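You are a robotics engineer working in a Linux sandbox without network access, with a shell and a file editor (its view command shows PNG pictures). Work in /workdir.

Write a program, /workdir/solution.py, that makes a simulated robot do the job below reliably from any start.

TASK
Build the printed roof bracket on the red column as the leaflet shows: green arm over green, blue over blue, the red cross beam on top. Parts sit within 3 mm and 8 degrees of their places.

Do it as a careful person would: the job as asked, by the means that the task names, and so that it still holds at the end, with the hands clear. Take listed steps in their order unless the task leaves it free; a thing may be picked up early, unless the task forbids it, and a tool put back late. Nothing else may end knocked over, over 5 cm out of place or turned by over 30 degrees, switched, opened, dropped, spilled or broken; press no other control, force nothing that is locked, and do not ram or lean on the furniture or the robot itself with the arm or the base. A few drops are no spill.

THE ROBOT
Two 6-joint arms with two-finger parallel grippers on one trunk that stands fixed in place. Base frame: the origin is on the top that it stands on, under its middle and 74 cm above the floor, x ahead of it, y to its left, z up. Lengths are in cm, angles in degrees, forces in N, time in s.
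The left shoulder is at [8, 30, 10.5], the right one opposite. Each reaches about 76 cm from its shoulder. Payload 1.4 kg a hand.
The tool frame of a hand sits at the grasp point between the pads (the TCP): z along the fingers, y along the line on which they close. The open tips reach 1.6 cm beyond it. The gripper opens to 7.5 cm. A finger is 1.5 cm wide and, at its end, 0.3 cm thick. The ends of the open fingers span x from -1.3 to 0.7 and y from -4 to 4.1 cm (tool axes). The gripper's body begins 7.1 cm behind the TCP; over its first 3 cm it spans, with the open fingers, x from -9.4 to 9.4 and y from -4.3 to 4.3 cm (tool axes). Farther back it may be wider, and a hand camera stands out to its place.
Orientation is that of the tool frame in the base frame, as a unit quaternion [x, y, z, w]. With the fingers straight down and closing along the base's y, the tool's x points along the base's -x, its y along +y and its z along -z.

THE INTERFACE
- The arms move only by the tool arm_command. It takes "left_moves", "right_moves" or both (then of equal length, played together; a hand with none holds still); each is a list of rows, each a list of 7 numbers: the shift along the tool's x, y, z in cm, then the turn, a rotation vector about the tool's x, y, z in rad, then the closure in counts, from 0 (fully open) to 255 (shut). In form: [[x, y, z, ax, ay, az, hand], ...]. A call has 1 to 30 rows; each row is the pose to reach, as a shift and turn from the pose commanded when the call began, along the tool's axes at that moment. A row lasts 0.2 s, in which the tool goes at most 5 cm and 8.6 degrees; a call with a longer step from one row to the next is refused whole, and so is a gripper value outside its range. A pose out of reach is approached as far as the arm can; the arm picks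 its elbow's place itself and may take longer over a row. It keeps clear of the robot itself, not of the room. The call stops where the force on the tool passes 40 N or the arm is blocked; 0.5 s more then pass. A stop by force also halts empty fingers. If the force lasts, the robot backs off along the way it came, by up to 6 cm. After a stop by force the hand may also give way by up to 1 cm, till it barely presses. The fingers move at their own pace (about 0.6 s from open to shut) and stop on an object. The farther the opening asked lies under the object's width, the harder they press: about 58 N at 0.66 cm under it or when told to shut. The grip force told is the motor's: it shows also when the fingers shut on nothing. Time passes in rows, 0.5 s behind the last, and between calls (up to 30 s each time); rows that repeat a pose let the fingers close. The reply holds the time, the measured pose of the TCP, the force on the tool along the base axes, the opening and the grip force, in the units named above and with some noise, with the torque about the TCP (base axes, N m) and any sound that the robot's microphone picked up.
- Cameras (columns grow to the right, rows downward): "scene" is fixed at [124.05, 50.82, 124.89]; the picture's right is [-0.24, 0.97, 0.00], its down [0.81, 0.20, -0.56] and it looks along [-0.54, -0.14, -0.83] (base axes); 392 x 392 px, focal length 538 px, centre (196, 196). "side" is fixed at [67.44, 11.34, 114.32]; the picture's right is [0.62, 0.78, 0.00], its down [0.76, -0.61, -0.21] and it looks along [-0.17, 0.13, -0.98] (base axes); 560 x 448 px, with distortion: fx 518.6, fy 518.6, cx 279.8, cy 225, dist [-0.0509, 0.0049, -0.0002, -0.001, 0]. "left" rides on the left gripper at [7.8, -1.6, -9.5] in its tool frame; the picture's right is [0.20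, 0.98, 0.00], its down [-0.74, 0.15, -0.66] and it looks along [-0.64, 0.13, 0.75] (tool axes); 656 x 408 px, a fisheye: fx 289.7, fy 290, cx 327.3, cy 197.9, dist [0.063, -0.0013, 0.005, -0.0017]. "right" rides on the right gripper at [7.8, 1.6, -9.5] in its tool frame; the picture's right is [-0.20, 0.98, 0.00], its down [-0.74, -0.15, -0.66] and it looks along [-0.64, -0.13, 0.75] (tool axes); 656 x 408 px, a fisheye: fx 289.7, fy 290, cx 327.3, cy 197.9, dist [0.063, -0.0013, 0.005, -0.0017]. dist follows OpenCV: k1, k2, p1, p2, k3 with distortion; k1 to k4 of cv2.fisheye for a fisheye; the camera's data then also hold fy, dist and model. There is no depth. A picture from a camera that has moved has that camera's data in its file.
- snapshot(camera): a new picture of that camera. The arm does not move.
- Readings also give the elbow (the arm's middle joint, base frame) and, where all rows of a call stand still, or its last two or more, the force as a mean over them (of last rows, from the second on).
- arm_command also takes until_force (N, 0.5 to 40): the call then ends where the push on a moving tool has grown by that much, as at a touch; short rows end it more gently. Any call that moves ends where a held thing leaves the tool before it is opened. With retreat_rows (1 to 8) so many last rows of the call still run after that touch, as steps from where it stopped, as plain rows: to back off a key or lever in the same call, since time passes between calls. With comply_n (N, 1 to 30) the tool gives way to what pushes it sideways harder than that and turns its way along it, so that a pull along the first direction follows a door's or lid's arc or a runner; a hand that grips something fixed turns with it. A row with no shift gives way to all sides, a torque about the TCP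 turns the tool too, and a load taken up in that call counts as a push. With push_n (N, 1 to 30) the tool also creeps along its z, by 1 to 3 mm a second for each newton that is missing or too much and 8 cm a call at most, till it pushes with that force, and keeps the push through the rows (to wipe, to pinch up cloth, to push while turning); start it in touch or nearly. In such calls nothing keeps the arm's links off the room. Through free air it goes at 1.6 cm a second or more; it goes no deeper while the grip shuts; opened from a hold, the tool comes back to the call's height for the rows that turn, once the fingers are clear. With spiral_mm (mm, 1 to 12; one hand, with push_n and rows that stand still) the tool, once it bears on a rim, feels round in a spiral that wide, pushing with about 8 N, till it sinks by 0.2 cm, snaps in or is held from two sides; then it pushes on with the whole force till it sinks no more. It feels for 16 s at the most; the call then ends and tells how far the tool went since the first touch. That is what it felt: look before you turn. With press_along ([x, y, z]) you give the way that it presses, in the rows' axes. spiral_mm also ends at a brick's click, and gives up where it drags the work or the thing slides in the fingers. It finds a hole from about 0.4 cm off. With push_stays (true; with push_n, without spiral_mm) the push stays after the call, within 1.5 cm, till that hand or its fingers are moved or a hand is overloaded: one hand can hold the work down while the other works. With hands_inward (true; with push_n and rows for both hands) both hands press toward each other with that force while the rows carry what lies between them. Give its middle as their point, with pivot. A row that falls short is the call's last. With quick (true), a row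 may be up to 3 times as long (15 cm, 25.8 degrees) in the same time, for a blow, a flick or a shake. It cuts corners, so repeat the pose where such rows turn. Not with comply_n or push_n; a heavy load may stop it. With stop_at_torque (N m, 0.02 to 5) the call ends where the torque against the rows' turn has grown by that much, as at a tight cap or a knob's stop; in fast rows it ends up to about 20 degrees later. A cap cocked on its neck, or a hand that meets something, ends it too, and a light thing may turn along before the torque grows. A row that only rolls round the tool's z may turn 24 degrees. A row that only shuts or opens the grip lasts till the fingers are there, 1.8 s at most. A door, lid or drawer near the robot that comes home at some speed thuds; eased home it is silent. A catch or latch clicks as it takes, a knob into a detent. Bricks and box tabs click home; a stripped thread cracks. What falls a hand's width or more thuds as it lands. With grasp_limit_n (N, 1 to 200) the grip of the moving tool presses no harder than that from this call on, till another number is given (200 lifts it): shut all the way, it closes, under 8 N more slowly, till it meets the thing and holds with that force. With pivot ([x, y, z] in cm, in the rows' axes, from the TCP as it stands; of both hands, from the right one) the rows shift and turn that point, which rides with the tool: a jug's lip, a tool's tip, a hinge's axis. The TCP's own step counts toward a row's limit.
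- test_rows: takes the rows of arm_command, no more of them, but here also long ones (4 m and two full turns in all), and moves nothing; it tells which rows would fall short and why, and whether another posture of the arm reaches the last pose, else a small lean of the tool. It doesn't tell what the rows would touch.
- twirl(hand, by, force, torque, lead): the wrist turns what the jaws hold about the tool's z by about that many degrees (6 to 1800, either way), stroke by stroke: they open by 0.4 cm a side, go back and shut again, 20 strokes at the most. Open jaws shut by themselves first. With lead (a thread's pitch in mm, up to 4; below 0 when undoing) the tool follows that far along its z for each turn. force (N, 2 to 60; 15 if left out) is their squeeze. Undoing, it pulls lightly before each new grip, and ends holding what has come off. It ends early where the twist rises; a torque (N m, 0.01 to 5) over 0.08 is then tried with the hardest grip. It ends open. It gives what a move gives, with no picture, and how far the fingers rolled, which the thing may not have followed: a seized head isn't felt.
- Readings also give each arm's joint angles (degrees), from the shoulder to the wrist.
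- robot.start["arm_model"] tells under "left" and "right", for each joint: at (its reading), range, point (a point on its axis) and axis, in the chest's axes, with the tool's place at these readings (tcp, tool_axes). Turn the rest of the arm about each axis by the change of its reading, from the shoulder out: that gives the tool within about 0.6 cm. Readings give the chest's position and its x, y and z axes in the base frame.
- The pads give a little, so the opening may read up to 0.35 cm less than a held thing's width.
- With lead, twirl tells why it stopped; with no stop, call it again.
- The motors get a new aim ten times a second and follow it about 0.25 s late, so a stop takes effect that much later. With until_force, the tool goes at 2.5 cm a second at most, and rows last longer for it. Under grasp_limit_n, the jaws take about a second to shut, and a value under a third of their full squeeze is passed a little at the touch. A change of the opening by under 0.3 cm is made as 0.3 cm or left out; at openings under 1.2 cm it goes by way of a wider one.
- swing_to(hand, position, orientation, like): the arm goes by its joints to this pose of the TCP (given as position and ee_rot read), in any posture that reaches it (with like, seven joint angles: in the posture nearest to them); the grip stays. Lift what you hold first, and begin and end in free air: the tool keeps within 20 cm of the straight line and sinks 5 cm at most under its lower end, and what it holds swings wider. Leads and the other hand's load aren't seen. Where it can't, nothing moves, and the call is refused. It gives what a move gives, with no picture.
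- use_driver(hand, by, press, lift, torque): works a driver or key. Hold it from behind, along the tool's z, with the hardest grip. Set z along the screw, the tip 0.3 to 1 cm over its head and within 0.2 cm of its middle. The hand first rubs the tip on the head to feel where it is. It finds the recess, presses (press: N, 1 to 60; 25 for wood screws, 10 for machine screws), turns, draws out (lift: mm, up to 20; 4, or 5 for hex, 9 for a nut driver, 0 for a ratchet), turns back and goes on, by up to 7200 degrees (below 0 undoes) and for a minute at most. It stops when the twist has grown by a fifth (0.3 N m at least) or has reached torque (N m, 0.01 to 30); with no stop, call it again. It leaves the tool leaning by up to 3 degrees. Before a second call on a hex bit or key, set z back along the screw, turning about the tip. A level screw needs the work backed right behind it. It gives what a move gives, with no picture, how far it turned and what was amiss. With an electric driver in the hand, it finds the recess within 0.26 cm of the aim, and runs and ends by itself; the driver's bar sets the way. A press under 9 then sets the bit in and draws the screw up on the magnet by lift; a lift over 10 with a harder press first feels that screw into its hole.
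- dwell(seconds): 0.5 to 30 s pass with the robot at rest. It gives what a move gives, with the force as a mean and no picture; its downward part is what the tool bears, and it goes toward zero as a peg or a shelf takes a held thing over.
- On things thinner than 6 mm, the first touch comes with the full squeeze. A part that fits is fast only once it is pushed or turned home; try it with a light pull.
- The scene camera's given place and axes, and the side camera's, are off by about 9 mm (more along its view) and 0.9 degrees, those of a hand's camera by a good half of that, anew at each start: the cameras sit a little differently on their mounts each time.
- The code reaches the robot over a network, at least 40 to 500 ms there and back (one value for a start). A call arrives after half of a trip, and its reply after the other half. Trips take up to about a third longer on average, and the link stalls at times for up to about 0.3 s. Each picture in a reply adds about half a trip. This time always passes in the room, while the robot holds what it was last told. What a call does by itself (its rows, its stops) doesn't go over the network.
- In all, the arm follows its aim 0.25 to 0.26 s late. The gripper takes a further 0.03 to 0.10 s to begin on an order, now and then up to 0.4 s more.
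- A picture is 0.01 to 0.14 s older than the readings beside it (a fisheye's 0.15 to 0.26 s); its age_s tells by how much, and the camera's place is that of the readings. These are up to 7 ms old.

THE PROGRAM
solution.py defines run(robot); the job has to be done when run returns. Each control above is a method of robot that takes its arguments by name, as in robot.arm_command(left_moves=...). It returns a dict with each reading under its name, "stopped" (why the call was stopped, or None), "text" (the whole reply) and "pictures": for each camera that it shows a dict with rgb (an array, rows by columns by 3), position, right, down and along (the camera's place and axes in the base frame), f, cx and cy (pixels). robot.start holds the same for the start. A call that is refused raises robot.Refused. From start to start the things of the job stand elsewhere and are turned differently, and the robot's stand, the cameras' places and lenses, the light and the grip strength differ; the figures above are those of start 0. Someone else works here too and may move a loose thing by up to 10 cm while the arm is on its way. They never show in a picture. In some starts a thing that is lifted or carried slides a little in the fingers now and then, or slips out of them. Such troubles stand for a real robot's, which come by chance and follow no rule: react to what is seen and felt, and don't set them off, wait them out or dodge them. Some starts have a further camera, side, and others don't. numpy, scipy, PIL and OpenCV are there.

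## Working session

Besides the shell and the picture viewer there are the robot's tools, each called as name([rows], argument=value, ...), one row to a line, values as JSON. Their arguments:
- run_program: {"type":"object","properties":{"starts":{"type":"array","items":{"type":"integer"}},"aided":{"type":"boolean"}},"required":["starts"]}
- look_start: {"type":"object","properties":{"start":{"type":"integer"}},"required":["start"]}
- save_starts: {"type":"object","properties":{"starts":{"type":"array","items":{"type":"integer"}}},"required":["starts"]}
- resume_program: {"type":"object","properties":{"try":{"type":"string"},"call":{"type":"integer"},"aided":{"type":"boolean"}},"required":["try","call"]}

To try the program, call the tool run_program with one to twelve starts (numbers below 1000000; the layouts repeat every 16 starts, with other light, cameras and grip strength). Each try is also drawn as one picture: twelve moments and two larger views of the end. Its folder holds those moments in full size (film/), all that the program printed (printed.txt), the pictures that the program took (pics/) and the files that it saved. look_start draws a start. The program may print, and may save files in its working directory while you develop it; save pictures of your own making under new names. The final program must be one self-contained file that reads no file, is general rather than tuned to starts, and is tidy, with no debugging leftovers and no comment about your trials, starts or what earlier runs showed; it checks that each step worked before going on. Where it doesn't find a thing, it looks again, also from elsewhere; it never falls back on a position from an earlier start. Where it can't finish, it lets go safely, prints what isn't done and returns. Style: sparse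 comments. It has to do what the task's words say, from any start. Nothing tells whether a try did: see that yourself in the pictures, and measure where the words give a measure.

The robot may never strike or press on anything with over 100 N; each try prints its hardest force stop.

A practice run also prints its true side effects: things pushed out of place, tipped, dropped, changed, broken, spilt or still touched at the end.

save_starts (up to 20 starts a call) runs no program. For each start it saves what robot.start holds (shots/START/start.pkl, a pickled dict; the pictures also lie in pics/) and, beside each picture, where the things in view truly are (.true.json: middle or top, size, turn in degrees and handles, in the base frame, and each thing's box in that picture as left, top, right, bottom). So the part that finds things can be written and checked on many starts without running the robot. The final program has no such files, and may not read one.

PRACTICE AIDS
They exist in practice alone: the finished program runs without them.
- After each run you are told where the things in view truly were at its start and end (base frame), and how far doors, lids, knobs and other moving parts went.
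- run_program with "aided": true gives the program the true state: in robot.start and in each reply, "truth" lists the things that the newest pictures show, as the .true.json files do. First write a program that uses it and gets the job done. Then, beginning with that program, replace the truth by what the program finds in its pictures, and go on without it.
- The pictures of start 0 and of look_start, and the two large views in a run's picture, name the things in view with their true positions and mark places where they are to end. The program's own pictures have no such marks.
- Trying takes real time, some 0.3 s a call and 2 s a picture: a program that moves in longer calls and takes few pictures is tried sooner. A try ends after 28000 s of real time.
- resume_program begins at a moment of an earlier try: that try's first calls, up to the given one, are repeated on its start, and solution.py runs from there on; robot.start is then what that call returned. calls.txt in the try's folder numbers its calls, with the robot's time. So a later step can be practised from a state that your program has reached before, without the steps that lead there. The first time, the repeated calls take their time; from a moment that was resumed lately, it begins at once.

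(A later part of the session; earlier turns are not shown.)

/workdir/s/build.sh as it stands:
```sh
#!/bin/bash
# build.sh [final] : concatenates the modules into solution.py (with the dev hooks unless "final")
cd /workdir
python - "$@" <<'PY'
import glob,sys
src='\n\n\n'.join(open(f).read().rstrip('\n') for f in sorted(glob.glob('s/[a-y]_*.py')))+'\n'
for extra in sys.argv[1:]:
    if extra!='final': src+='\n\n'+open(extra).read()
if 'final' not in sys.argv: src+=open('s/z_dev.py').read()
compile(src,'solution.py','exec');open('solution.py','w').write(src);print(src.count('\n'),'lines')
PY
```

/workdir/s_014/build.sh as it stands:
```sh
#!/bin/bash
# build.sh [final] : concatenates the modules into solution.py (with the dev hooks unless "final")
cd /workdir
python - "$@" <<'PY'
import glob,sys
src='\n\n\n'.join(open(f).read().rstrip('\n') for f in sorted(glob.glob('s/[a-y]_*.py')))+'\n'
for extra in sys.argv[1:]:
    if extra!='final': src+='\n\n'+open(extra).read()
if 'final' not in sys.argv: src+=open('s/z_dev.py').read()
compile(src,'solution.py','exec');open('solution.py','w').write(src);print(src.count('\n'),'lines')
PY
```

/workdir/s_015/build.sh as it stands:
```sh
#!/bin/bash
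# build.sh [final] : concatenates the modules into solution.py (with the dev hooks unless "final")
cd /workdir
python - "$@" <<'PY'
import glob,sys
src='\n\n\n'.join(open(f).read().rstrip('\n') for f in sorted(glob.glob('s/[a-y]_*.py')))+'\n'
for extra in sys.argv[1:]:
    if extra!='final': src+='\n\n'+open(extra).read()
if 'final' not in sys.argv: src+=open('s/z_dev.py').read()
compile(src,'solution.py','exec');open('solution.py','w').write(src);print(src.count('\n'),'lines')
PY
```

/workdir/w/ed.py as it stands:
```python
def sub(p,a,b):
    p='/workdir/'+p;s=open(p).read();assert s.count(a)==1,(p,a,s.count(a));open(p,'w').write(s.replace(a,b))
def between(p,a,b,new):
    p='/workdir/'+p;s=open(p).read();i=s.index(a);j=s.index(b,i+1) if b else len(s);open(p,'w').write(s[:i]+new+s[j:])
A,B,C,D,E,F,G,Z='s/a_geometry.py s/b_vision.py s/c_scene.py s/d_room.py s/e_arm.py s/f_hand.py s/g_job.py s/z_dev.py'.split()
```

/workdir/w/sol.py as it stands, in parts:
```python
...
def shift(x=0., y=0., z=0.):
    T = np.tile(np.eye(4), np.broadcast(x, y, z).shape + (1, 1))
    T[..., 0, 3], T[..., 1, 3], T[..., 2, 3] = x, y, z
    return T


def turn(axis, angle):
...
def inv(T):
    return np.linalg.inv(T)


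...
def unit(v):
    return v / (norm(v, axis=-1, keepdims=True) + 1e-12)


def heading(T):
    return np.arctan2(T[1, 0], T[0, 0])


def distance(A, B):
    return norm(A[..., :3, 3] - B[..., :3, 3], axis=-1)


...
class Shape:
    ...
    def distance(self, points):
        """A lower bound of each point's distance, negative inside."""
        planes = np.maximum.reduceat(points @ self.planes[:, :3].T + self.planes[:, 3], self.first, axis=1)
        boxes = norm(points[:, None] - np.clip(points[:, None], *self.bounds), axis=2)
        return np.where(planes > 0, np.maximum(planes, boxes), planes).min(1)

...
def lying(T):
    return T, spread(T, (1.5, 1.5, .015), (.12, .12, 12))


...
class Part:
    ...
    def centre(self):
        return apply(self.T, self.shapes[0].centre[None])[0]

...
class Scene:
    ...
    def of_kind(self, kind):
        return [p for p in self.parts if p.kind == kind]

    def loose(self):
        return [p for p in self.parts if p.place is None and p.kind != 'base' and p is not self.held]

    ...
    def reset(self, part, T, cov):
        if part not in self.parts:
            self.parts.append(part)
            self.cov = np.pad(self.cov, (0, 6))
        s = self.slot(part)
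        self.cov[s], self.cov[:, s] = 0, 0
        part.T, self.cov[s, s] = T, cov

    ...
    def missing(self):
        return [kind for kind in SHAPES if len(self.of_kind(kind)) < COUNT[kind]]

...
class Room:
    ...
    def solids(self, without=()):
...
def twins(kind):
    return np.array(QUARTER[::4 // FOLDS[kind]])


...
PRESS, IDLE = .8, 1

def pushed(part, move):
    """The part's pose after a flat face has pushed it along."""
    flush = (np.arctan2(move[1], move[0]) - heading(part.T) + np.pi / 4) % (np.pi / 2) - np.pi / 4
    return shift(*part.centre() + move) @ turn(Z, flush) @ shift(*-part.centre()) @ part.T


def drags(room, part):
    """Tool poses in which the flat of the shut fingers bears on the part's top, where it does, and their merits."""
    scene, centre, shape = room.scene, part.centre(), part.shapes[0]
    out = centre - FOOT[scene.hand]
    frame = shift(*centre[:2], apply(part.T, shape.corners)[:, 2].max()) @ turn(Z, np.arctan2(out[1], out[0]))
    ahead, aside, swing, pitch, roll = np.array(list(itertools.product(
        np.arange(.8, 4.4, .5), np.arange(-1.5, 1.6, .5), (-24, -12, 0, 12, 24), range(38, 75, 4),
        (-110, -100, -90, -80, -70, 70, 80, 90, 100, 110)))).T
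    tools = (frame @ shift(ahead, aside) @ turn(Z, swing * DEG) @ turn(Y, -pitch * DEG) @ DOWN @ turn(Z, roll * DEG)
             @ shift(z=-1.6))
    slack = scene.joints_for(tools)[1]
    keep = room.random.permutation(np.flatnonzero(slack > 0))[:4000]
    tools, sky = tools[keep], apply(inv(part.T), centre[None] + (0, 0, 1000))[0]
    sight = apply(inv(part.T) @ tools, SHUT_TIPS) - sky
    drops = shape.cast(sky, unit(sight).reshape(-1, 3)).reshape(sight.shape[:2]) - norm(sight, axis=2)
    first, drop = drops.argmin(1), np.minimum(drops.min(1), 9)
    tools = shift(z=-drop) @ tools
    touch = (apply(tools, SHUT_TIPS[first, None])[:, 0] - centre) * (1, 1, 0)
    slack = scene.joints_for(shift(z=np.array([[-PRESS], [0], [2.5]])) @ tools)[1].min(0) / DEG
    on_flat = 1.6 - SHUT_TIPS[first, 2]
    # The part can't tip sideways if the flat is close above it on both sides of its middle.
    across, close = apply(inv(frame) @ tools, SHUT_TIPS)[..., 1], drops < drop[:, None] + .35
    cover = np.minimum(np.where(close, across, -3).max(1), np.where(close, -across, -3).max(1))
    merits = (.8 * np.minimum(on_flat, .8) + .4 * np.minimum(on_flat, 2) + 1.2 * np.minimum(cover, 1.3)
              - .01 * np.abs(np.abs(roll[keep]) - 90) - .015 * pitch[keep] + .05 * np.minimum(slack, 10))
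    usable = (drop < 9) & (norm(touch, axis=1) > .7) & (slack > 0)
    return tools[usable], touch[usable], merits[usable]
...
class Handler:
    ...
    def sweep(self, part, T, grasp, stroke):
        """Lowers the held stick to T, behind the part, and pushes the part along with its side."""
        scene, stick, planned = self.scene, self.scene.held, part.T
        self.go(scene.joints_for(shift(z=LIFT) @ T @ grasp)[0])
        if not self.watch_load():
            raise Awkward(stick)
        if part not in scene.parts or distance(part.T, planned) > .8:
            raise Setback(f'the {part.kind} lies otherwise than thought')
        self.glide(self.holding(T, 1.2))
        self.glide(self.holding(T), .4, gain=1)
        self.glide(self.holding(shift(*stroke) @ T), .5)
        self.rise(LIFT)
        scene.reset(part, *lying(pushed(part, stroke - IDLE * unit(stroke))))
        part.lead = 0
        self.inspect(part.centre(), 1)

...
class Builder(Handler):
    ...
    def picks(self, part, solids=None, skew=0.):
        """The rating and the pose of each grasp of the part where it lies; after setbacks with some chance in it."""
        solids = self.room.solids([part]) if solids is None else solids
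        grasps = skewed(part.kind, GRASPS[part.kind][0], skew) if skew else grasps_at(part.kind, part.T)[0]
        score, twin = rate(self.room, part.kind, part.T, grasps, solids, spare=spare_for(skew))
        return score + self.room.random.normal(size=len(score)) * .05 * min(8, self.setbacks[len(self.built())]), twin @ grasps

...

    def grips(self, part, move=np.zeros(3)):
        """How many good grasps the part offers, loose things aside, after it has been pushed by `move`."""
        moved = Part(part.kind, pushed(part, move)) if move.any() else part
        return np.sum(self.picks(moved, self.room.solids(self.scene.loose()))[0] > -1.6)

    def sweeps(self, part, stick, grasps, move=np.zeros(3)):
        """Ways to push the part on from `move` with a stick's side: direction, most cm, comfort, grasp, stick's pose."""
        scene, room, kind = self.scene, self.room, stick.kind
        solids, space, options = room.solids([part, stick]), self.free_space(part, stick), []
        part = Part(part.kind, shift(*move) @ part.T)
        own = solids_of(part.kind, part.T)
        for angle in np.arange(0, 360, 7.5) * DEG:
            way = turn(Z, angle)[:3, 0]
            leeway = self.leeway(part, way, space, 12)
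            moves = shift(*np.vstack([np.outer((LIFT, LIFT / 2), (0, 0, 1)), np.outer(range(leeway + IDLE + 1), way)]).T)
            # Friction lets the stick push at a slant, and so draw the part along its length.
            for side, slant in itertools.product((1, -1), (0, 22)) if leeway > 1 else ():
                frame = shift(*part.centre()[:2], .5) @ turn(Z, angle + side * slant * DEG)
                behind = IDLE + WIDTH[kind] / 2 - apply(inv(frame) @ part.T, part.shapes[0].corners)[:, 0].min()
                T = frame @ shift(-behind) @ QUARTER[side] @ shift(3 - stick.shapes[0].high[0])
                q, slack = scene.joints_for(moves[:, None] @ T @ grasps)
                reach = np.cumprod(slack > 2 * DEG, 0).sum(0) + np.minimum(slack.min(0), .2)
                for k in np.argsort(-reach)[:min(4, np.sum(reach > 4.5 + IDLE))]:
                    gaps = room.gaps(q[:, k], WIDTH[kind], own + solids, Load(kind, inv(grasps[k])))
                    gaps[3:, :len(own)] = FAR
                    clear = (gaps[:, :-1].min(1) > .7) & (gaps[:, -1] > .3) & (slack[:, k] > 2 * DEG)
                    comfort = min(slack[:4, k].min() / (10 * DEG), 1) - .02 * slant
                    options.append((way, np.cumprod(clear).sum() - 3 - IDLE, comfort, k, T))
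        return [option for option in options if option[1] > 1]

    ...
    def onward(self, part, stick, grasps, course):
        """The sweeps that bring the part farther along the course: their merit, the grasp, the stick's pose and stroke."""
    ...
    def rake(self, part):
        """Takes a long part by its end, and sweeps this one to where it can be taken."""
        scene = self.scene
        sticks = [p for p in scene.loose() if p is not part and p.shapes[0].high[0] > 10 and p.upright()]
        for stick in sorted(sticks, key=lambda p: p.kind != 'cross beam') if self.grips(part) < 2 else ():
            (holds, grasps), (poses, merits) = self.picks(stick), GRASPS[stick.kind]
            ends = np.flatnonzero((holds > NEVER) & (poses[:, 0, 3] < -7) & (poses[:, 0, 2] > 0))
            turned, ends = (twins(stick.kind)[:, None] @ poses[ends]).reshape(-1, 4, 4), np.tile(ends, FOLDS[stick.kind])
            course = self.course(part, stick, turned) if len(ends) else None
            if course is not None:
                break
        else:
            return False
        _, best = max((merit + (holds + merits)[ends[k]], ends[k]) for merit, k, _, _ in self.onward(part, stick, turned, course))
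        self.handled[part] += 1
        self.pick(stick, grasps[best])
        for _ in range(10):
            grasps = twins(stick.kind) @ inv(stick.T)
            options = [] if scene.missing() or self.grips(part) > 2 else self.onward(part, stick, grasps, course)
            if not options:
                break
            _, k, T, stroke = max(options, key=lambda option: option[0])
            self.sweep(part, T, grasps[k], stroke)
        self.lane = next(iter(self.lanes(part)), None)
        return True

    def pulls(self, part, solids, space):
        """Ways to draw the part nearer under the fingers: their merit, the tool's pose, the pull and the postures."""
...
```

```bash
cd /workdir/w; export OMP_NUM_THREADS=1; cat > e1.py <<'E'
from ed import *
between(D,'def pushed(part, move):','def drags(room','')
sub(F,"""        scene.reset(part, *lying(pushed(part, stroke - IDLE * unit(stroke))))
""","""        flush, end = (heading(T) - heading(part.T) + np.pi / 4) % (np.pi / 2) - np.pi / 4, part.centre() + stroke - IDLE * unit(stroke)
        scene.reset(part, *lying(shift(*end) @ turn(Z, flush) @ shift(*-part.centre()) @ part.T))
""")
between(G,'    def grips(self','    def sweeps(self','''    def grips(self, part, move=np.zeros(3)):
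        """How many good grasps the part offers, loose things aside, once it has moved by `move`."""
        return np.sum(self.picks(Part(part.kind, shift(*move) @ part.T), self.room.solids(self.scene.loose()))[0] > -1.6)

''')
sub(G,"""            grasps = twins(stick.kind) @ inv(stick.T)
            options = [] if scene.missing() or self.grips(part) > 2 else self.onward(part, stick, grasps, course)
            if not options:
                break
            _, k, T, stroke = max(options, key=lambda option: option[0])
            self.sweep(part, T, grasps[k], stroke)
""","""            grasps = twins(stick.kind) @ inv(stick.T)
            options = self.onward(part, stick, grasps, course) if self.grips(part) < 3 else []
            if not options:
                break
            _, k, T, stroke = max(options, key=lambda option: option[0])
            self.sweep(part, T, grasps[k], stroke)
            if scene.missing():
                break
            part = min(scene.of_kind(part.kind), key=lambda p: distance(p.T, part.T))
""")
E
python e1.py; cat ../s/z_dev.py; cat only_provide.py; cd ..; s/build.sh w/only_provide.py; cd w; (timeout 500 python plan_view.py 2 5 > o1.txt; cp a.png a1.png) & sleep 2; time timeout 500 python plan_view.py 8 14; wait; cat o1.txt
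```

```text
# ---------------------------------------------------------------- DEV
import pickle, time, traceback
np.set_printoptions(precision=2, suppress=True, linewidth=190)
_LOG, _TXT, _T = [], open('dev.txt', 'w'), [0.]
def dev(*a):
    print('%4d %6.1f' % (len(_LOG), _T[0]), *a, file=_TXT, flush=True)
class _Rec:
    def __init__(s, robot):
        s.r, s.start, s.Refused = robot, robot.start, robot.Refused
    def __getattr__(s, name):
        def call(**kw):
            try:
                r = getattr(s.r, name)(**kw)
            except s.r.Refused as e:
                _LOG.append((name, kw, e.args)); dev('REFUSED', name, e); raise
            _T[0] = r.get('time_s', _T[0])
            k = dict(r)
            if k.get('pictures'):
                k['pictures'] = {c: {**p, 'rgb': cv2.imencode('.png', p['rgb'])[1]} for c, p in k['pictures'].items()}
            _LOG.append((name, kw, k))
            if r.get('stopped') or r.get('sound') or r.get('sounds'): dev('STOPPED', r.get('stopped'), r.get('sound'), r.get('sounds'))
            return r
        return call
def _wrap(cls, name, before=None, after=None):
    f = getattr(cls, name)
    def g(self, *a, **k):
        if before: before(self, *a, **k)
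        r = f(self, *a, **k)
        if after: after(self, r, *a, **k)
        return r
    setattr(cls, name, g)
def _mm(e): return '[%s]' % ' '.join('%.1f' % x for x in e / np.array([.1, .1, .1, DEG, DEG, DEG]))
def _short(k): return 'P' if k == 'base' else ''.join(w[0] for w in k.split()[:2]).upper()
_STATES = []
def _looked(s, r, **k):
    sc = s.scene
    _STATES.append((len(_LOG), s.arm.q, s.arm.gap, sc.errors.copy(), [(p.kind, p.T, p.place, p is sc.held) for p in sc.parts]))
    odd = ['%s%s:%.2f/%d' % (_short(p.kind), '' if p.place is None else p.place, *v) for p, v in s.seen.items() if v[1] >= 15 and v[0] < .7]
    h = sc.held
    dev('  look n=%d' % len(sc.parts), 'held %.2f/%d %s' % (*s.seen[h], _mm(log(h.T @ inv(getattr(s, '_held0', h.T))))) if h else '', *odd)
def _fault(s, p):
    n = s.nominal(p.place)
    return _mm(log(inv(n) @ nearest_twin(p.kind, p.T, n)))
def _filled(s, r, i):
    if i in s.built():
        p = s.built()[i]
        dev('PLACED', i, p.kind, _fault(s, p), 'goal', _mm(log(inv(s.nominal(i)) @ s.goal(i))), s.seen.get(p))
def _picked(s, r, part, *a):
    s._held0 = part.T; dev('  gap', s.arm.gap)
_wrap(Handler, 'look', after=_looked)
_wrap(Handler, 'pick', lambda s, p, g, *a: dev('PICK', *a, p.kind, p.T[:3, 3], 'grasp', g[:3, 3], 'lean %.0f' % (np.arcsin(-(p.T @ g)[2, 0]) / DEG), s.scene.joints_for(p.T @ g)[0] // DEG), _picked)
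_wrap(Handler, 'bring', lambda s, goal, *a, **k: dev('PUT', goal()[:3, 3], 'tilt %.0f' % (np.arccos(min(1, goal()[2, 2])) / DEG)))
_wrap(Handler, 'glide', after=lambda s, r, T, *a, **k: dev('    glide', _mm(np.r_[(s.tool() - T)[:3, 3], log(s.tool() @ inv(T))[3:]])))
_wrap(Handler, 'home_in', after=lambda s, r, T, *a: dev('    home %.2f' % (10 * r), _mm(np.r_[(s.tool() - T)[:3, 3], log(s.tool() @ inv(T))[3:]])))
_wrap(Arm, 'travel', after=lambda s, r, legs: dev('    travel', len(legs), 'free %.1f' % min(f.min() for q, f in legs), (s.q - s.wanted) / DEG))
_wrap(Handler, 'tipped', after=lambda s, r: dev('    tipped %.2f' % r))
_wrap(Handler, 'wiggle', after=lambda s, r, f: dev('WIGGLE', s.scene.held.kind, _mm(np.r_[(s.tool() @ s.scene.held.T - f)[:3, 3], 0, 0, 0])))
_wrap(Handler, 'drag', lambda s, p, c, pull: dev('DRAG', p.kind, p.T[:3, 3], 'r %.1f' % norm(p.T[:2, 3] - FOOT[s.arm.hand][:2]), pull, s.scene.joints_for(c)[0] // DEG, 'yaw %.0f' % ((heading(p.T) - np.arctan2(pull[1], pull[0])) / DEG % 180)))
_wrap(Handler, 'sweep', lambda s, p, T, g, st: dev('SWEEP', p.kind, p.T[:3, 3], 'r %.1f' % norm(p.T[:2, 3] - FOOT[s.arm.hand][:2]), st, s.scene.joints_for(T @ g)[0] // DEG), lambda s, r, p, *a: dev('SWEPT', p in s.scene.parts, s.seen.get(p), p.T[:3, 3], 'r %.1f' % norm(p.T[:2, 3] - FOOT[s.arm.hand][:2])))
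_wrap(Scene, 'adopt', after=lambda s, r, kind, *a: dev('ADOPT', r, kind, s.parts[-1].centre(), 'up', s.parts[-1].T[2, :3]))
_wrap(Handler, 'expect', after=lambda s, r, p, T: dev('EXPECT', p.kind, p in s.scene.parts, s.seen.get(p), p.centre() - T[:3, 3]))
_wrap(Builder, 'search', lambda s: dev('SEARCH', s.scene.missing()))
_wrap(Builder, 'audit', after=lambda s, r: dev('AUDIT', *['%d%s' % (p.place, _fault(s, p)) for p in s.faults()]))
_wrap(Builder, 'fill', after=_filled)
_wrap(Builder, '__init__', after=lambda s, r, *a: globals().update(_B=s))
_wrap(Setback, '__init__', lambda s, *a: dev('SETBACK', *a))
_run = run
def run(robot):
    t = time.process_time(), time.time()
    try:
        _run(_Rec(robot))
    except BaseException:
        dev(traceback.format_exc()); print(traceback.format_exc()[-400:])
    finally:
        print('calls', len(_LOG), 'looks', len(_STATES), 'sim %.0f cpu %.0f real %.0f' % (_T[0], time.process_time() - t[0], time.time() - t[1]))
        pickle.dump((robot.start, _LOG, _STATES, _B.scene.leaflet, _B.arm.hand), open('log.pkl', 'wb'))
        if _B.scene.of_kind('base'):
            for i, p in sorted(_B.built().items()): dev('END', i, p.kind, _fault(_B, p))
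def _stop(self, i):
    raise Stuck('provided')
Builder.fetch = _stop
2438 lines
8 B* B* B* B* CB* B* B* CB SW69>65/6 SW65>54/13 SW54>56/3 B* B*
14 B* B* B* CB SW74>70/6 CB SW70>68/7 SW68>62/10 SW62>54/11 B*
2 B* B* CB SW68>57/13 B* CB SW73>66/13 SW66>54/13 B* B* CB SW76>73/13 SW73>70/13 SW70>66/6 SW66>56/11
5 B* B* CB SW66>56/13 B* CB SW70>60/13 SW60>52/11 B* CB SW76>74/13 SW74>70/13 CB SW70>58/13
real	2m5.771s
user	2m3.503s
sys	0m1.275s
```

run_program(starts=[25,18,30,24,21], aided=true)

```text
start 25: the program ran to its end; ended at 373 s after 184 calls; force stops 0; side effects: none; picture: runs/019_start25/film.png
truly, at the start (base frame, cm): column base middle [48.1, 30.7, 4.1], turned 40.0 degrees; cap block middle [15.2, 6.0, 1.5], turned 108.0 degrees; short green arm middle [28.8, 31.0, 1.6], turned -130.0 degrees; short blue arm middle [16.2, 22.0, 1.6], turned -147.0 degrees; bearing block middle [50.5, 5.6, 1.1], turned -130.0 degrees; bearing block middle [26.7, -3.6, 1.1], turned -51.0 degrees; bearing block middle [43.9, -1.5, 1.1], turned -61.0 degrees; bearing block middle [37.4, -3.1, 1.1], turned -180.0 degrees; long green arm middle [25.8, 19.4, 1.6], turned 45.0 degrees; long blue arm middle [32.1, 9.8, 1.6], turned -171.0 degrees; bearing block middle [55.2, 19.6, 1.1], turned 9.0 degrees; bearing block middle [43.0, 15.8, 1.1], turned -132.0 degrees; bearing block middle [69.9, 25.9, 1.1], turned -162.0 degrees; bearing block middle [81.0, 38.5, 1.1], turned -174.0 degrees; cross beam middle [63.4, 50.3, 1.0], turned -28.0 degrees; leaflet middle [28.6, 54.3, 13.3], turned 50.0 degrees
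truly, at the end (base frame, cm): column base middle [48.1, 30.7, 4.1], turned 40.0 degrees; cap block middle [15.2, 6.0, 1.5], turned 108.0 degrees; short green arm middle [28.8, 31.0, 1.6], turned -130.0 degrees; short blue arm middle [16.2, 22.0, 1.6], turned -147.0 degrees; bearing block middle [50.5, 5.6, 1.1], turned -130.0 degrees; bearing block middle [26.7, -3.6, 1.1], turned -51.0 degrees; bearing block middle [43.9, -1.5, 1.1], turned -61.0 degrees; bearing block middle [37.4, -3.1, 1.1], turned -180.0 degrees; long green arm middle [25.8, 19.4, 1.6], turned 45.0 degrees; long blue arm middle [32.1, 9.8, 1.6], turned -171.0 degrees; bearing block middle [19.1, -8.2, 1.1], turned -74.0 degrees; bearing block middle [43.0, 15.8, 1.1], turned -132.0 degrees; bearing block middle [51.8, 14.9, 1.1], turned 175.0 degrees; bearing block middle [81.0, 38.5, 1.1], turned -174.0 degrees; cross beam middle [57.7, 45.9, 1.0], turned -77.0 degrees; leaflet middle [28.6, 54.3, 13.3], turned 50.0 degrees
giving up: provided
not built in: cap, short green arm, short blue arm, block, block, block, block, long green arm, long blue arm, block, block, block, block, cross beam
calls 184 looks 44 sim 373 cpu 79 real 487

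start 18: the program ran to its end; ended at 483 s after 224 calls; force stops 0; side effects: none; picture: runs/019_start18/film.png
truly, at the start (base frame, cm): column base middle [45.7, 33.9, 4.1], turned 45.0 degrees; cap block middle [17.4, 6.4, 1.5], turned 159.0 degrees; short green arm middle [35.1, 19.3, 1.6], turned 27.0 degrees; short blue arm middle [44.9, 12.8, 1.6], turned 22.0 degrees; bearing block middle [29.0, 6.8, 1.1], turned -37.0 degrees; bearing block middle [52.8, 22.3, 1.1], turned 56.0 degrees; bearing block middle [34.2, 3.3, 1.1], turned -78.0 degrees; bearing block middle [20.7, -2.8, 1.1], turned -121.0 degrees; long green arm middle [25.7, 29.1, 1.6], turned -128.0 degrees; long blue arm middle [29.7, 22.6, 1.6], turned 45.0 degrees; bearing block middle [65.2, 27.3, 1.1], turned -15.0 degrees; bearing block middle [80.3, 44.2, 1.1], turned -65.0 degrees; bearing block middle [73.2, 38.7, 1.1], turned 30.0 degrees; bearing block middle [74.6, 56.1, 1.1], turned 130.0 degrees; cross beam middle [59.9, 52.3, 1.0], turned 93.0 degrees; leaflet middle [28.1, 61.1, 13.3], turned 51.0 degrees
truly, at the end (base frame, cm): column base middle [45.7, 33.9, 4.1], turned 45.0 degrees; cap block middle [17.4, 6.4, 1.5], turned 159.0 degrees; short green arm middle [35.1, 19.3, 1.6], turned 27.0 degrees; short blue arm middle [44.9, 12.8, 1.6], turned 22.0 degrees; bearing block middle [29.0, 6.8, 1.1], turned -37.0 degrees; bearing block middle [16.0, -12.0, 1.1], turned 41.0 degrees; bearing block middle [34.2, 3.3, 1.1], turned -78.0 degrees; bearing block middle [20.7, -2.8, 1.1], turned -121.0 degrees; long green arm middle [25.7, 29.1, 1.6], turned -128.0 degrees; long blue arm middle [29.7, 22.6, 1.6], turned 45.0 degrees; bearing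 block middle [50.9, 59.2, 1.1], turned 60.0 degrees; bearing block middle [80.3, 44.2, 1.1], turned -65.0 degrees; bearing block middle [66.3, 36.4, 1.1], turned -133.0 degrees; bearing block middle [73.6, 43.4, 1.1], turned -139.0 degrees; cross beam middle [58.4, 50.1, 1.0], turned 86.0 degrees; leaflet middle [28.1, 61.1, 13.3], turned 51.0 degrees
the block lies otherwise than thought
no place to set the cross beam down
giving up: max() iterable argument is empty
not built in: cap, short green arm, short blue arm, block, block, block, block, long green arm, long blue arm, block, block, block, block, cross beam
calls 224 looks 53 sim 483 cpu 78 real 600

start 30: the program ran to its end; ended at 585 s after 290 calls; force stops 0; side effects: none; picture: runs/019_start30/film.png
truly, at the start (base frame, cm): column base middle [45.6, 26.9, 4.1], turned 48.0 degrees; cap block middle [15.6, -4.4, 1.5], turned 103.0 degrees; short green arm middle [30.7, 13.3, 1.6], turned -152.0 degrees; short blue arm middle [46.5, 7.8, 1.6], turned 141.0 degrees; bearing block middle [34.8, 3.3, 1.1], turned -132.0 degrees; bearing block middle [19.4, 3.8, 1.1], turned -112.0 degrees; bearing block middle [37.3, -3.3, 1.1], turned 152.0 degrees; bearing block middle [56.5, 8.1, 1.1], turned -75.0 degrees; long green arm middle [23.1, 23.5, 1.6], turned 50.0 degrees; long blue arm middle [25.6, 19.5, 1.6], turned 45.0 degrees; bearing block middle [67.9, 25.0, 1.1], turned 163.0 degrees; bearing block middle [65.4, 18.9, 1.1], turned -26.0 degrees; bearing block middle [52.0, 15.4, 1.1], turned 73.0 degrees; bearing block middle [79.5, 36.6, 1.1], turned -41.0 degrees; cross beam middle [60.3, 44.6, 1.0], turned 91.0 degrees; leaflet middle [31.1, 53.5, 13.3], turned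 46.0 degrees
truly, at the end (base frame, cm): column base middle [45.6, 26.9, 4.1], turned 48.0 degrees; cap block middle [15.6, -4.4, 1.5], turned 103.0 degrees; short green arm middle [30.7, 13.3, 1.6], turned -152.0 degrees; short blue arm middle [46.5, 7.8, 1.6], turned 141.0 degrees; bearing block middle [34.8, 3.3, 1.1], turned -132.0 degrees; bearing block middle [19.4, 3.8, 1.1], turned -112.0 degrees; bearing block middle [37.3, -3.3, 1.1], turned 152.0 degrees; bearing block middle [56.5, 8.1, 1.1], turned -75.0 degrees; long green arm middle [23.1, 23.5, 1.6], turned 50.0 degrees; long blue arm middle [25.6, 19.5, 1.6], turned 45.0 degrees; bearing block middle [11.3, 10.0, 1.1], turned 31.0 degrees; bearing block middle [25.2, -11.6, 1.1], turned -12.0 degrees; bearing block middle [27.7, -3.1, 1.1], turned -64.0 degrees; bearing block middle [64.1, 31.2, 1.1], turned 48.0 degrees; cross beam middle [56.3, 43.9, 1.0], turned 96.0 degrees; leaflet middle [31.1, 53.5, 13.3], turned 46.0 degrees
the block lies otherwise than thought
giving up: provided
not built in: cap, short green arm, short blue arm, block, block, block, block, long green arm, long blue arm, block, block, block, block, cross beam
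calls 290 looks 65 sim 585 cpu 96 real 755

start 24: the program ran to its end; ended at 350 s after 160 calls; force stops 0; side effects: none; picture: runs/019_start24/film.png
truly, at the start (base frame, cm): column base middle [45.3, 28.1, 4.1], turned 40.0 degrees; cap block middle [17.8, 0.7, 1.5], turned -75.0 degrees; short green arm middle [29.8, -8.1, 1.6], turned 120.0 degrees; short blue arm middle [40.5, 6.4, 1.6], turned 47.0 degrees; bearing block middle [30.8, 25.0, 1.1], turned 73.0 degrees; bearing block middle [34.4, -2.4, 1.1], turned 96.0 degrees; bearing block middle [44.8, 2.0, 1.1], turned 88.0 degrees; bearing block middle [34.7, 7.4, 1.1], turned -115.0 degrees; long green arm middle [16.4, 17.8, 1.6], turned 69.0 degrees; long blue arm middle [31.7, 14.2, 1.6], turned 45.0 degrees; bearing block middle [49.6, 13.2, 1.1], turned -144.0 degrees; bearing block middle [74.3, 36.3, 1.1], turned 124.0 degrees; bearing block middle [55.0, 11.2, 1.1], turned 31.0 degrees; bearing block middle [64.5, 23.8, 1.1], turned 97.0 degrees; cross beam middle [61.9, 49.9, 1.0], turned 48.0 degrees; leaflet middle [28.2, 52.8, 13.3], turned 47.0 degrees
truly, at the end (base frame, cm): column base middle [45.3, 28.1, 4.1], turned 40.0 degrees; cap block middle [17.8, 0.7, 1.5], turned -75.0 degrees; short green arm middle [29.8, -8.1, 1.6], turned 120.0 degrees; short blue arm middle [40.5, 6.4, 1.6], turned 47.0 degrees; bearing block middle [30.8, 25.0, 1.1], turned 73.0 degrees; bearing block middle [34.4, -2.4, 1.1], turned 96.0 degrees; bearing block middle [44.8, 2.0, 1.1], turned 88.0 degrees; bearing block middle [34.7, 7.4, 1.1], turned -115.0 degrees; long green arm middle [16.4, 17.8, 1.6], turned 69.0 degrees; long blue arm middle [31.7,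 14.2, 1.6], turned 45.0 degrees; bearing block middle [49.6, 13.2, 1.1], turned -144.0 degrees; bearing block middle [62.4, 29.4, 1.1], turned -127.0 degrees; bearing block middle [55.0, 11.2, 1.1], turned 31.0 degrees; bearing block middle [25.9, 17.9, 1.1], turned 49.0 degrees; cross beam middle [54.4, 45.8, 1.0], turned 9.0 degrees; leaflet middle [28.2, 52.8, 13.3], turned 47.0 degrees
the block lies otherwise than thought
the cross beam cannot be put there as it is held
giving up: provided
not built in: cap, short green arm, short blue arm, block, block, block, block, long green arm, long blue arm, block, block, block, block, cross beam
calls 160 looks 40 sim 350 cpu 69 real 447

start 21: the program ran to its end; ended at 714 s after 314 calls; force stops 0; side effects: none; picture: runs/019_start21/film.png
truly, at the start (base frame, cm): column base middle [45.6, 34.1, 4.1], turned 46.0 degrees; cap block middle [26.8, 6.7, 1.5], turned 153.0 degrees; short green arm middle [21.0, 29.0, 1.6], turned -145.0 degrees; short blue arm middle [19.9, -2.7, 1.6], turned 20.0 degrees; bearing block middle [46.0, 14.6, 1.1], turned 81.0 degrees; bearing block middle [34.7, 38.4, 1.1], turned 43.0 degrees; bearing block middle [41.1, 20.2, 1.1], turned 59.0 degrees; bearing block middle [53.0, 22.3, 1.1], turned -65.0 degrees; long green arm middle [25.5, 26.0, 1.6], turned 48.0 degrees; long blue arm middle [27.4, 21.0, 1.6], turned 43.0 degrees; bearing block middle [43.1, 9.2, 1.1], turned 163.0 degrees; bearing block middle [80.6, 43.2, 1.1], turned 7.0 degrees; bearing block middle [76.0, 36.1, 1.1], turned -161.0 degrees; bearing block middle [72.4, 29.8, 1.1], turned 81.0 degrees; cross beam middle [59.4, 51.6, 1.0], turned 90.0 degrees; leaflet middle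 [27.5, 56.7, 13.3], turned 45.0 degrees
truly, at the end (base frame, cm): column base middle [45.6, 34.1, 4.1], turned 46.0 degrees; cap block middle [26.8, 6.7, 1.5], turned 153.0 degrees; short green arm middle [21.0, 29.0, 1.6], turned -145.0 degrees; short blue arm middle [19.9, -2.7, 1.6], turned 20.0 degrees; bearing block middle [46.0, 14.6, 1.1], turned 81.0 degrees; bearing block middle [32.6, 14.8, 1.1], turned 37.0 degrees; bearing block middle [41.1, 20.2, 1.1], turned 59.0 degrees; bearing block middle [13.9, 10.3, 1.1], turned -87.0 degrees; long green arm middle [25.5, 26.0, 1.6], turned 48.0 degrees; long blue arm middle [27.4, 21.0, 1.6], turned 43.0 degrees; bearing block middle [43.1, 9.2, 1.1], turned 163.0 degrees; bearing block middle [53.7, 60.6, 1.1], turned -21.0 degrees; bearing block middle [16.9, -12.3, 1.1], turned 26.0 degrees; bearing block middle [35.5, 4.7, 1.1], turned -19.0 degrees; cross beam middle [62.9, 49.6, 1.0], turned 78.0 degrees; leaflet middle [27.5, 56.7, 13.3], turned 45.0 degrees
giving up: provided
not built in: cap, short green arm, short blue arm, block, block, block, block, long green arm, long blue arm, block, block, block, block, cross beam
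calls 314 looks 74 sim 714 cpu 106 real 911
```

```bash
cd /workdir/w; cat ev.sh; for r in 25 18 30 24 21; do echo "== $r"; grep -E "PICK|SWEEP|SWEPT|SETBACK|DRAG|SEARCH|ADOPT|PUT" ../runs/019_start$r/dev.txt | cut -c1-150; done
```

```text
# ev.sh run/start [from to] : main events
f=/workdir/runs/${1/\//_start}/dev.txt
grep -v "glide\|travel\|home\|gap\|tipped 0\|  look n=[0-9]* [^h]\|look n=[0-9]* $" $f | awk -v a=${2:-0} -v b=${3:-99999} '$1>=a && $1<=b && $1+0==$1' | sed 's/  */ /g' | cut -c1-${4:-130} | awk '{k=$0;sub(/^ ?[0-9]+ [0-9.]+/,"",k)} k!=p{print} {p=k}'
== 25
  30   65.9 PICK 0.8 block [55.63 19.07  0.  ] grasp [-0.57  0.    1.97] lean 15 [-13.  55.  46.  64.   5.  17.]
  43   88.7 PUT [19.09 -8.62  0.  ] tilt 0
  52  103.4 PICK 0.8 cross beam [63.92 50.02 -0.  ] grasp [-9.74  0.    1.86] lean 38 [ 6. 51. 58. 47. 30. 45.]
  67  131.6 PUT [54.7  48.16  0.  ] tilt 0
  77  152.6 PICK cross beam [54.85 48.37  0.  ] grasp [-8.24  0.    1.86] lean 38 [ 23.  20. 110.  12.  -8. -14.]
  89  175.4 SWEEP block [70.3  25.3  -0.03] r 64.5 [-8.  0.  0.] [-10.  52.  57.  33.  -8. -13.]
  98  206.5 SWEPT True (0.8214285714285714, 28) [64.73 27.25 -0.02] r 58.8
  98  206.5 SEARCH ['base']
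 102  216.9 PUT [59.   46.66  0.  ] tilt 0
 111  233.5 PICK 0.8 cross beam [59.17 46.68 -0.  ] grasp [-6.78  0.    1.76] lean 45 [ 18.  26. 107.   2.  -3.  -6.]
 124  254.1 PUT [55.29 47.4   0.  ] tilt 0
 133  267.0 PICK cross beam [55.56 47.46 -0.01] grasp [-8.24  0.    1.86] lean 38 [ 23.  21. 109.  13.  -9. -16.]
 144  290.9 SWEEP block [64.78 27.25 -0.04] r 58.8 [-7.14 -5.48  0.  ] [-15.  53.  54.  39.  18.  21.]
 152  310.6 SWEPT True (0.6976744186046512, 43) [58.19 24.8  -0.04] r 52.4
 152  310.6 PUT [57.83 45.67  0.  ] tilt 0
 161  325.6 PICK 0.8 block [58.19 24.75 -0.05] grasp [-0.64  0.    2.14] lean 23 [-7. 51. 55. 52.  9. 18.]
 174  348.7 PUT [51.74 14.48  0.  ] tilt 0
== 18
  30   68.6 PICK 0.8 block [52.91 22.56 -0.  ] grasp [-0.57  0.    1.97] lean 15 [-10.  48.  59.  66.  12.  61.]
  34   79.9 SETBACK the block lies otherwise than thought
  34   79.9 PICK 0.8 block [53.25 22.28 -0.  ] grasp [ 0.57 -0.    1.97] lean 15 [ -9.  46.  63.  57.  -8. -27.]
  44  101.9 PUT [ 16.48 -12.19   0.  ] tilt 0
  53  119.7 PICK 0.8 block [65.73 27.55 -0.01] grasp [ 0.74 -0.    1.96] lean 38 [ -1.  55.  51.  37. -11. -15.]
  63  143.7 PUT [50.94 59.48  0.  ] tilt 0
  72  159.6 PICK cross beam [60.2  52.73  0.01] grasp [-8.28  0.    1.76] lean 45 [ 29.  32.  97.  10. -19. -23.]
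  84  186.5 SWEEP block [73.57 39.07 -0.01] r 68.2 [-11.26  -6.5    0.  ] [-1. 65. 36. 34.  5.  3.]
  92  208.1 SWEPT False None [63.17 33.05 -0.  ] r 57.3
  92  208.1 SWEEP block [62.96 36.9   0.  ] r 57.4 [ 3.97 -3.04  0.  ] [ 29.  57.  48.  52. -42. -61.]
 100  226.6 SWEPT True (0.85, 40) [65.64 34.82  0.01] r 59.8
 100  226.6 SWEEP block [65.64 34.82  0.01] r 59.8 [-3.17 -2.44  0.  ] [-8. 45. 73. 18. 14. 13.]
 108  246.6 SWEPT True (0.6842105263157895, 38) [63.18 34.17  0.  ] r 57.3
 108  246.6 PUT [59.61 56.05  0.  ] tilt 0
 117  266.8 PICK 0.8 block [63.15 34.15 -0.01] grasp [0.   0.78 1.86] lean 45 [ 0. 43. 77. 17. 17. 16.]
 130  290.9 PUT [64.48 33.58  0.  ] tilt 0
 139  307.3 PICK 0.8 block [64.53 33.57  0.01] grasp [-0.78  0.    1.86] lean 45 [-4. 54. 56. 36. 31. 36.]
 151  331.8 PUT [66.1 36.1  0. ] tilt 0
 160  344.9 PICK 0.8 block [66.16 36.26  0.01] grasp [-0.78  0.    1.86] lean 45 [ 0. 57. 50. 37. 28. 31.]
 173  366.7 PUT [66.67 36.68  0.  ] tilt 0
 182  379.2 PICK cross beam [59.61 56.01 -0.  ] grasp [-8.28  0.    1.76] lean 45 [27. 30. 99.  5. -6. -8.]
 198  411.0 SWEEP block [74.81 56.53 -0.03] r 73.7 [ -4.97 -12.01   0.  ] [ 34.  58.  47.  35. -25. -30.]
 206  429.6 SWEPT True (0.85, 20) [74.66 48.23 -0.03] r 71.0
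 206  429.6 SWEEP block [74.66 48.23 -0.03] r 71.0 [-3.  -5.2  0. ] [ 29.  50.  62.  28. -26. -31.]
 214  449.1 SWEPT False None [72.36 44.06 -0.03] r 67.8
 214  449.1 SETBACK no place to set the cross beam down
 214  449.1 PUT [58.57 50.33  0.  ] tilt 0
== 30
  30   64.6 PICK 0.8 block [51.63 14.93 -0.01] grasp [ 0.57 -0.    1.97] lean 15 [-19.  46.  63.  54.   1.   2.]
  34   74.3 SETBACK the block lies otherwise than thought
  34   74.3 PICK 0.8 block [51.58 14.98 -0.  ] grasp [ 0.4 -0.   2.1] lean -0 [-14.  53.  51.  74.   1.  88.]
  46   94.2 PUT [27.04 -3.36  0.  ] tilt 0
  55  111.2 PICK 0.8 block [64.98 18.3  -0.01] grasp [-0.74  0.    1.96] lean 37 [-10.  57.  48.  37. -10. -13.]
  67  132.4 PUT [ 24.36 -11.94   0.  ] tilt 0
  76  148.7 PICK cross beam [59.79 44.37 -0.01] grasp [-8.24  0.    1.86] lean 37 [ 19.  28.  98.  16. -11. -14.]
  91  179.7 SWEEP block [67.61 24.49  0.  ] r 61.9 [-10.91   1.44   0.  ] [ 3. 51. 58. 32. -5. -7.]
  99  203.1 SWEPT True (0.7105263157894737, 38) [57.5  25.72  0.01] r 51.7
  99  203.1 PUT [58.43 43.52  0.  ] tilt 0
 108  224.6 PICK cross beam [58.48 43.57 -0.  ] grasp [-9.7   0.    2.26] lean 30 [ 19.  27.  96.  27.  -8. -16.]
 121  249.8 SWEEP block [57.5  25.7  -0.02] r 51.7 [0. 6. 0.] [-12.  45.  65.  43.  17.  32.]
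 129  267.1 SWEPT True (0.9210526315789473, 38) [56.34 30.11 -0.01] r 50.3
 129  267.1 PUT [61.67 44.48  0.  ] tilt 0
 138  282.2 PICK 0.8 block [56.3  30.1  -0.01] grasp [0.   0.31 2.15] lean -8 [  7.  54.  50.  72.  -6. 102.]
 151  308.0 PUT [10.59  9.92  0.  ] tilt 0
 161  326.3 PICK cross beam [61.72 44.61 -0.01] grasp [-9.74  0.    1.86] lean 37 [10. 28. 98. 16. 10. 13.]
 176  357.2 SWEEP block [79.36 36.01 -0.04] r 73.6 [-4.24  4.24  0.  ] [-8. 57. 46. 41. 19. 27.]
 184  374.5 SWEPT True (1.0, 25) [77.35 39.91 -0.04] r 72.0
 184  374.5 SWEEP block [77.35 39.91 -0.04] r 72.0 [-4.76  3.65  0.  ] [-6. 56. 47. 42. 23. 33.]
 192  393.1 SWEPT True (0.9393939393939394, 33) [74.87 43.67 -0.04] r 70.2
 192  393.1 SWEEP block [74.87 43.67 -0.04] r 70.2 [-0.78 -5.95  0.  ] [13. 37. 84. 20.  2.  3.]
 200  410.7 SWEPT True (0.92, 25) [75.03 39.57 -0.04] r 69.7
 200  410.7 SWEEP block [75.03 39.57 -0.04] r 69.7 [-1.81 -6.76  0.  ] [12. 36. 85. 19. -2. -2.]
 208  428.8 SWEPT True (0.9615384615384616, 26) [75.4  34.45 -0.04] r 69.5
 208  428.8 SWEEP block [75.4  34.45 -0.04] r 69.5 [-4.76  3.65  0.  ] [-13.  54.  52.  43.  26.  39.]
 216  444.6 SWEPT True (0.6451612903225806, 31) [72.45 38.06 -0.04] r 66.9
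 216  444.6 SWEEP block [72.45 38.06 -0.04] r 66.9 [-6.7  -8.73  0.  ] [ 3. 58. 43. 50. 30. 45.]
 224  468.2 SWEPT True (1.0, 38) [67.05 30.37 -0.04] r 61.1
 224  468.2 SWEEP block [67.05 30.37 -0.04] r 61.1 [-4.62 -1.91  0.  ] [-13.  61.  39.  45.  22.  31.]
 232  484.2 SWEPT True (0.7560975609756098, 41) [63.53 29.09 -0.06] r 57.5
 232  484.2 PUT [55.89 43.5   0.  ] tilt 0
 241  500.6 PICK 0.8 block [63.51 29.08 -0.07] grasp [-0.   -0.74  1.96] lean 37 [-4. 50. 61. 33. 17. 23.]
 256  524.4 PUT [63.12 25.04  0.  ] tilt 0
 265  535.9 PICK 0.8 block [63.2 24.9  0. ] grasp [-0.74  0.    1.96] lean 38 [  0.  58.  44.  50. -27. -42.]
 279  561.6 PUT [63.39 30.63  0.  ] tilt 0
== 24
  30   67.2 PICK 0.8 block [64.03 23.96 -0.01] grasp [0.   0.74 1.96] lean 37 [-8. 49. 61. 29.  8. 13.]
  43   93.0 PUT [25.4  18.06  0.  ] tilt 0
  52  108.7 PICK 0.8 cross beam [61.48 50.29 -0.01] grasp [-9.74  0.    1.86] lean 38 [10. 36. 85. 25. 21. 32.]
  64  135.3 PUT [65.66 37.32  0.  ] tilt 0
  73  154.5 PICK cross beam [65.82 37.47  0.01] grasp [-9.78  0.    2.06] lean 45 [-8. 42. 75. 30. 35. 46.]
  86  184.8 SWEEP block [73.84 36.66 -0.02] r 68.2 [-6.93 -4.    0.  ] [ 0. 55. 52. 38. 33. 42.]
  95  215.8 SWEPT True (0.45161290322580644, 31) [69.7  32.67 -0.02] r 63.8
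  95  215.8 SWEEP block [69.7  32.67 -0.02] r 63.8 [-11.26  -6.5    0.  ] [-8. 47. 69. 17. 10. 12.]
 103  238.6 SWEPT True (0.36363636363636365, 33) [59.58 29.5  -0.02] r 53.6
 103  238.6 SWEEP block [59.58 29.5  -0.02] r 53.6 [-2.9  -0.78  0.  ] [-16.  30.  97.   9.  20.  24.]
 105  244.6 SETBACK the block lies otherwise than thought
 105  244.6 PUT [53.93 43.63  0.  ] tilt 0
 107  250.5 SETBACK the cross beam cannot be put there as it is held
 107  250.5 PUT [53.75 45.91  2.61] tilt 14
 116  265.7 PICK 0.8 block [59.59 28.04 -0.01] grasp [ 0.74 -0.    1.96] lean 37 [-6. 39. 80. 23. 13. 20.]
 129  290.0 PUT [64.89 30.26  0.  ] tilt 0
 138  307.4 PICK 0.8 block [64.82 30.3   0.01] grasp [ 0.74 -0.    1.96] lean 38 [-4. 54. 54. 36. 17. 25.]
 150  326.2 PUT [61.98 29.49  0.  ] tilt 0
== 21
  30   72.5 PICK 0.8 block [34.45 38.16 -0.02] grasp [ 0.49 -0.    2.04] lean 7 [ 17.  12. 115.  45.   4.  25.]
  43   97.1 PUT [32.27 14.38  0.  ] tilt 0
  52  112.4 PICK 0.8 block [52.85 21.83 -0.  ] grasp [ 0.49 -0.    2.04] lean 8 [-12.  53.  49.  71.  -6. -53.]
  63  134.9 PUT [13.37 10.11  0.  ] tilt 0
  72  151.3 PICK cross beam [59.41 51.36  0.  ] grasp [0.   9.74 1.86] lean 37 [ 29.  31.  93.  21. -17. -25.]
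  86  187.8 SWEEP block [72.27 29.31 -0.01] r 66.3 [-13.   0.   0.] [-9. 61. 40. 40.  6.  7.]
  94  210.3 SWEPT True (0.6153846153846154, 52) [60.01 29.12 -0.01] r 54.0
  94  210.3 PUT [60.78 49.32  0.  ] tilt 0
 103  227.8 PICK 0.8 block [60.02 29.12 -0.02] grasp [0.   0.64 2.14] lean 23 [-1. 55. 48. 54.  1.  1.]
 114  250.0 PUT [35.17  4.36  0.  ] tilt 0
 123  266.7 PICK cross beam [60.75 49.31  0.  ] grasp [0.   9.78 1.76] lean 45 [ 28.  29. 100.   9. -21. -25.]
 135  296.4 SWEEP block [75.94 35.54 -0.  ] r 70.2 [-11.09  -4.59   0.  ] [-3. 63. 40. 30.  3.  2.]
 143  317.2 SWEPT True (0.9, 40) [65.73 34.88 -0.  ] r 59.9
 143  317.2 SWEEP block [65.73 34.88 -0.  ] r 59.9 [-4.   -6.93  0.  ] [-11.  62.  40.  43.  33.  39.]
 151  339.3 SWEPT True (0.7619047619047619, 42) [61.06 30.81 -0.01] r 55.1
 151  339.3 PUT [60.8  51.21  0.  ] tilt 0
 160  355.8 PICK 0.8 block [61.05 30.82 -0.02] grasp [-0.74  0.    1.96] lean 38 [  7.  54.  51.  51. -31. -53.]
 172  380.7 PUT [ 16.15 -12.63   0.  ] tilt 0
 181  398.4 PICK cross beam [61.01 51.17 -0.  ] grasp [0.   9.74 1.86] lean 37 [22. 30. 95. 15. -1. -4.]
 193  429.1 SWEEP block [80.57 42.64 -0.01] r 75.6 [-4.97 12.01  0.  ] [ 0. 59. 43. 41. 14. 18.]
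 201  448.9 SWEPT True (0.9545454545454546, 22) [75.95 53.46 -0.01] r 73.8
 201  448.9 SWEEP block [75.95 53.46 -0.01] r 73.8 [-9.19  9.19  0.  ] [12. 47. 66. 28.  8.  9.]
 209  469.4 SWEPT True (1.0, 24) [71.53 63.14 -0.01] r 73.4
 209  469.4 SWEEP block [71.53 63.14 -0.01] r 73.4 [-3.7   1.53  0.  ] [14. 58. 46. 41. 20. 26.]
 217  489.7 SWEPT True (0.7307692307692307, 26) [69.   64.57 -0.01] r 71.9
 217  489.7 SWEEP block [69.   64.57 -0.01] r 71.9 [ 0.39 -2.97  0.  ] [32. 41. 76. 23.  0. -3.]
 225  509.6 SWEPT True (0.9166666666666666, 24) [70.02 63.41 -0.01] r 72.2
 225  509.6 SWEEP block [70.02 63.41 -0.01] r 72.2 [-2.77  1.15  0.  ] [15. 53. 55. 37. 19. 25.]
 233  526.8 SWEPT True (0.7916666666666666, 24) [68.97 64.68 -0.01] r 71.9
 233  526.8 SWEEP block [68.97 64.68 -0.01] r 71.9 [ 0.39 -2.97  0.  ] [32. 41. 76. 23.  0. -3.]
 241  545.6 SWEPT True (1.0, 23) [69.19 63.39 -0.01] r 71.5
 241  545.6 PUT [62.85 48.62  0.  ] tilt 0
 250  563.5 PICK cross beam [62.9  48.66  0.  ] grasp [0.   9.74 1.86] lean 37 [ 21.  33.  91.  17.  -7. -11.]
 261  590.5 SWEEP block [69.12 63.38 -0.  ] r 71.4 [-6.76  1.81  0.  ] [12. 59. 43. 46. 24. 34.]
 269  609.8 SWEPT True (0.84, 25) [64.59 65.98 -0.  ] r 68.8
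 269  609.8 PUT [62.08 50.97  0.  ] tilt 0
 278  627.9 PICK cross beam [62.25 50.94 -0.  ] grasp [0.   9.78 1.76] lean 45 [ 21.  28. 102.   2.  -1.  -3.]
 288  650.0 SWEEP block [64.65 65.99  0.  ] r 68.8 [-10.31  -7.91   0.  ] [27. 53. 57. 23. -7. -9.]
 296  671.5 SWEPT True (0.8214285714285714, 28) [54.42 62.5   0.  ] r 58.3
 296  671.5 SWEEP block [54.42 62.5   0.  ] r 58.3 [-0. -4.  0.] [17. 56. 51. 38. 34. 40.]
 304  689.9 SWEPT True (0.9375, 32) [53.57 60.27 -0.  ] r 56.4
 304  689.9 PUT [62.75 49.27  0.  ] tilt 0
```

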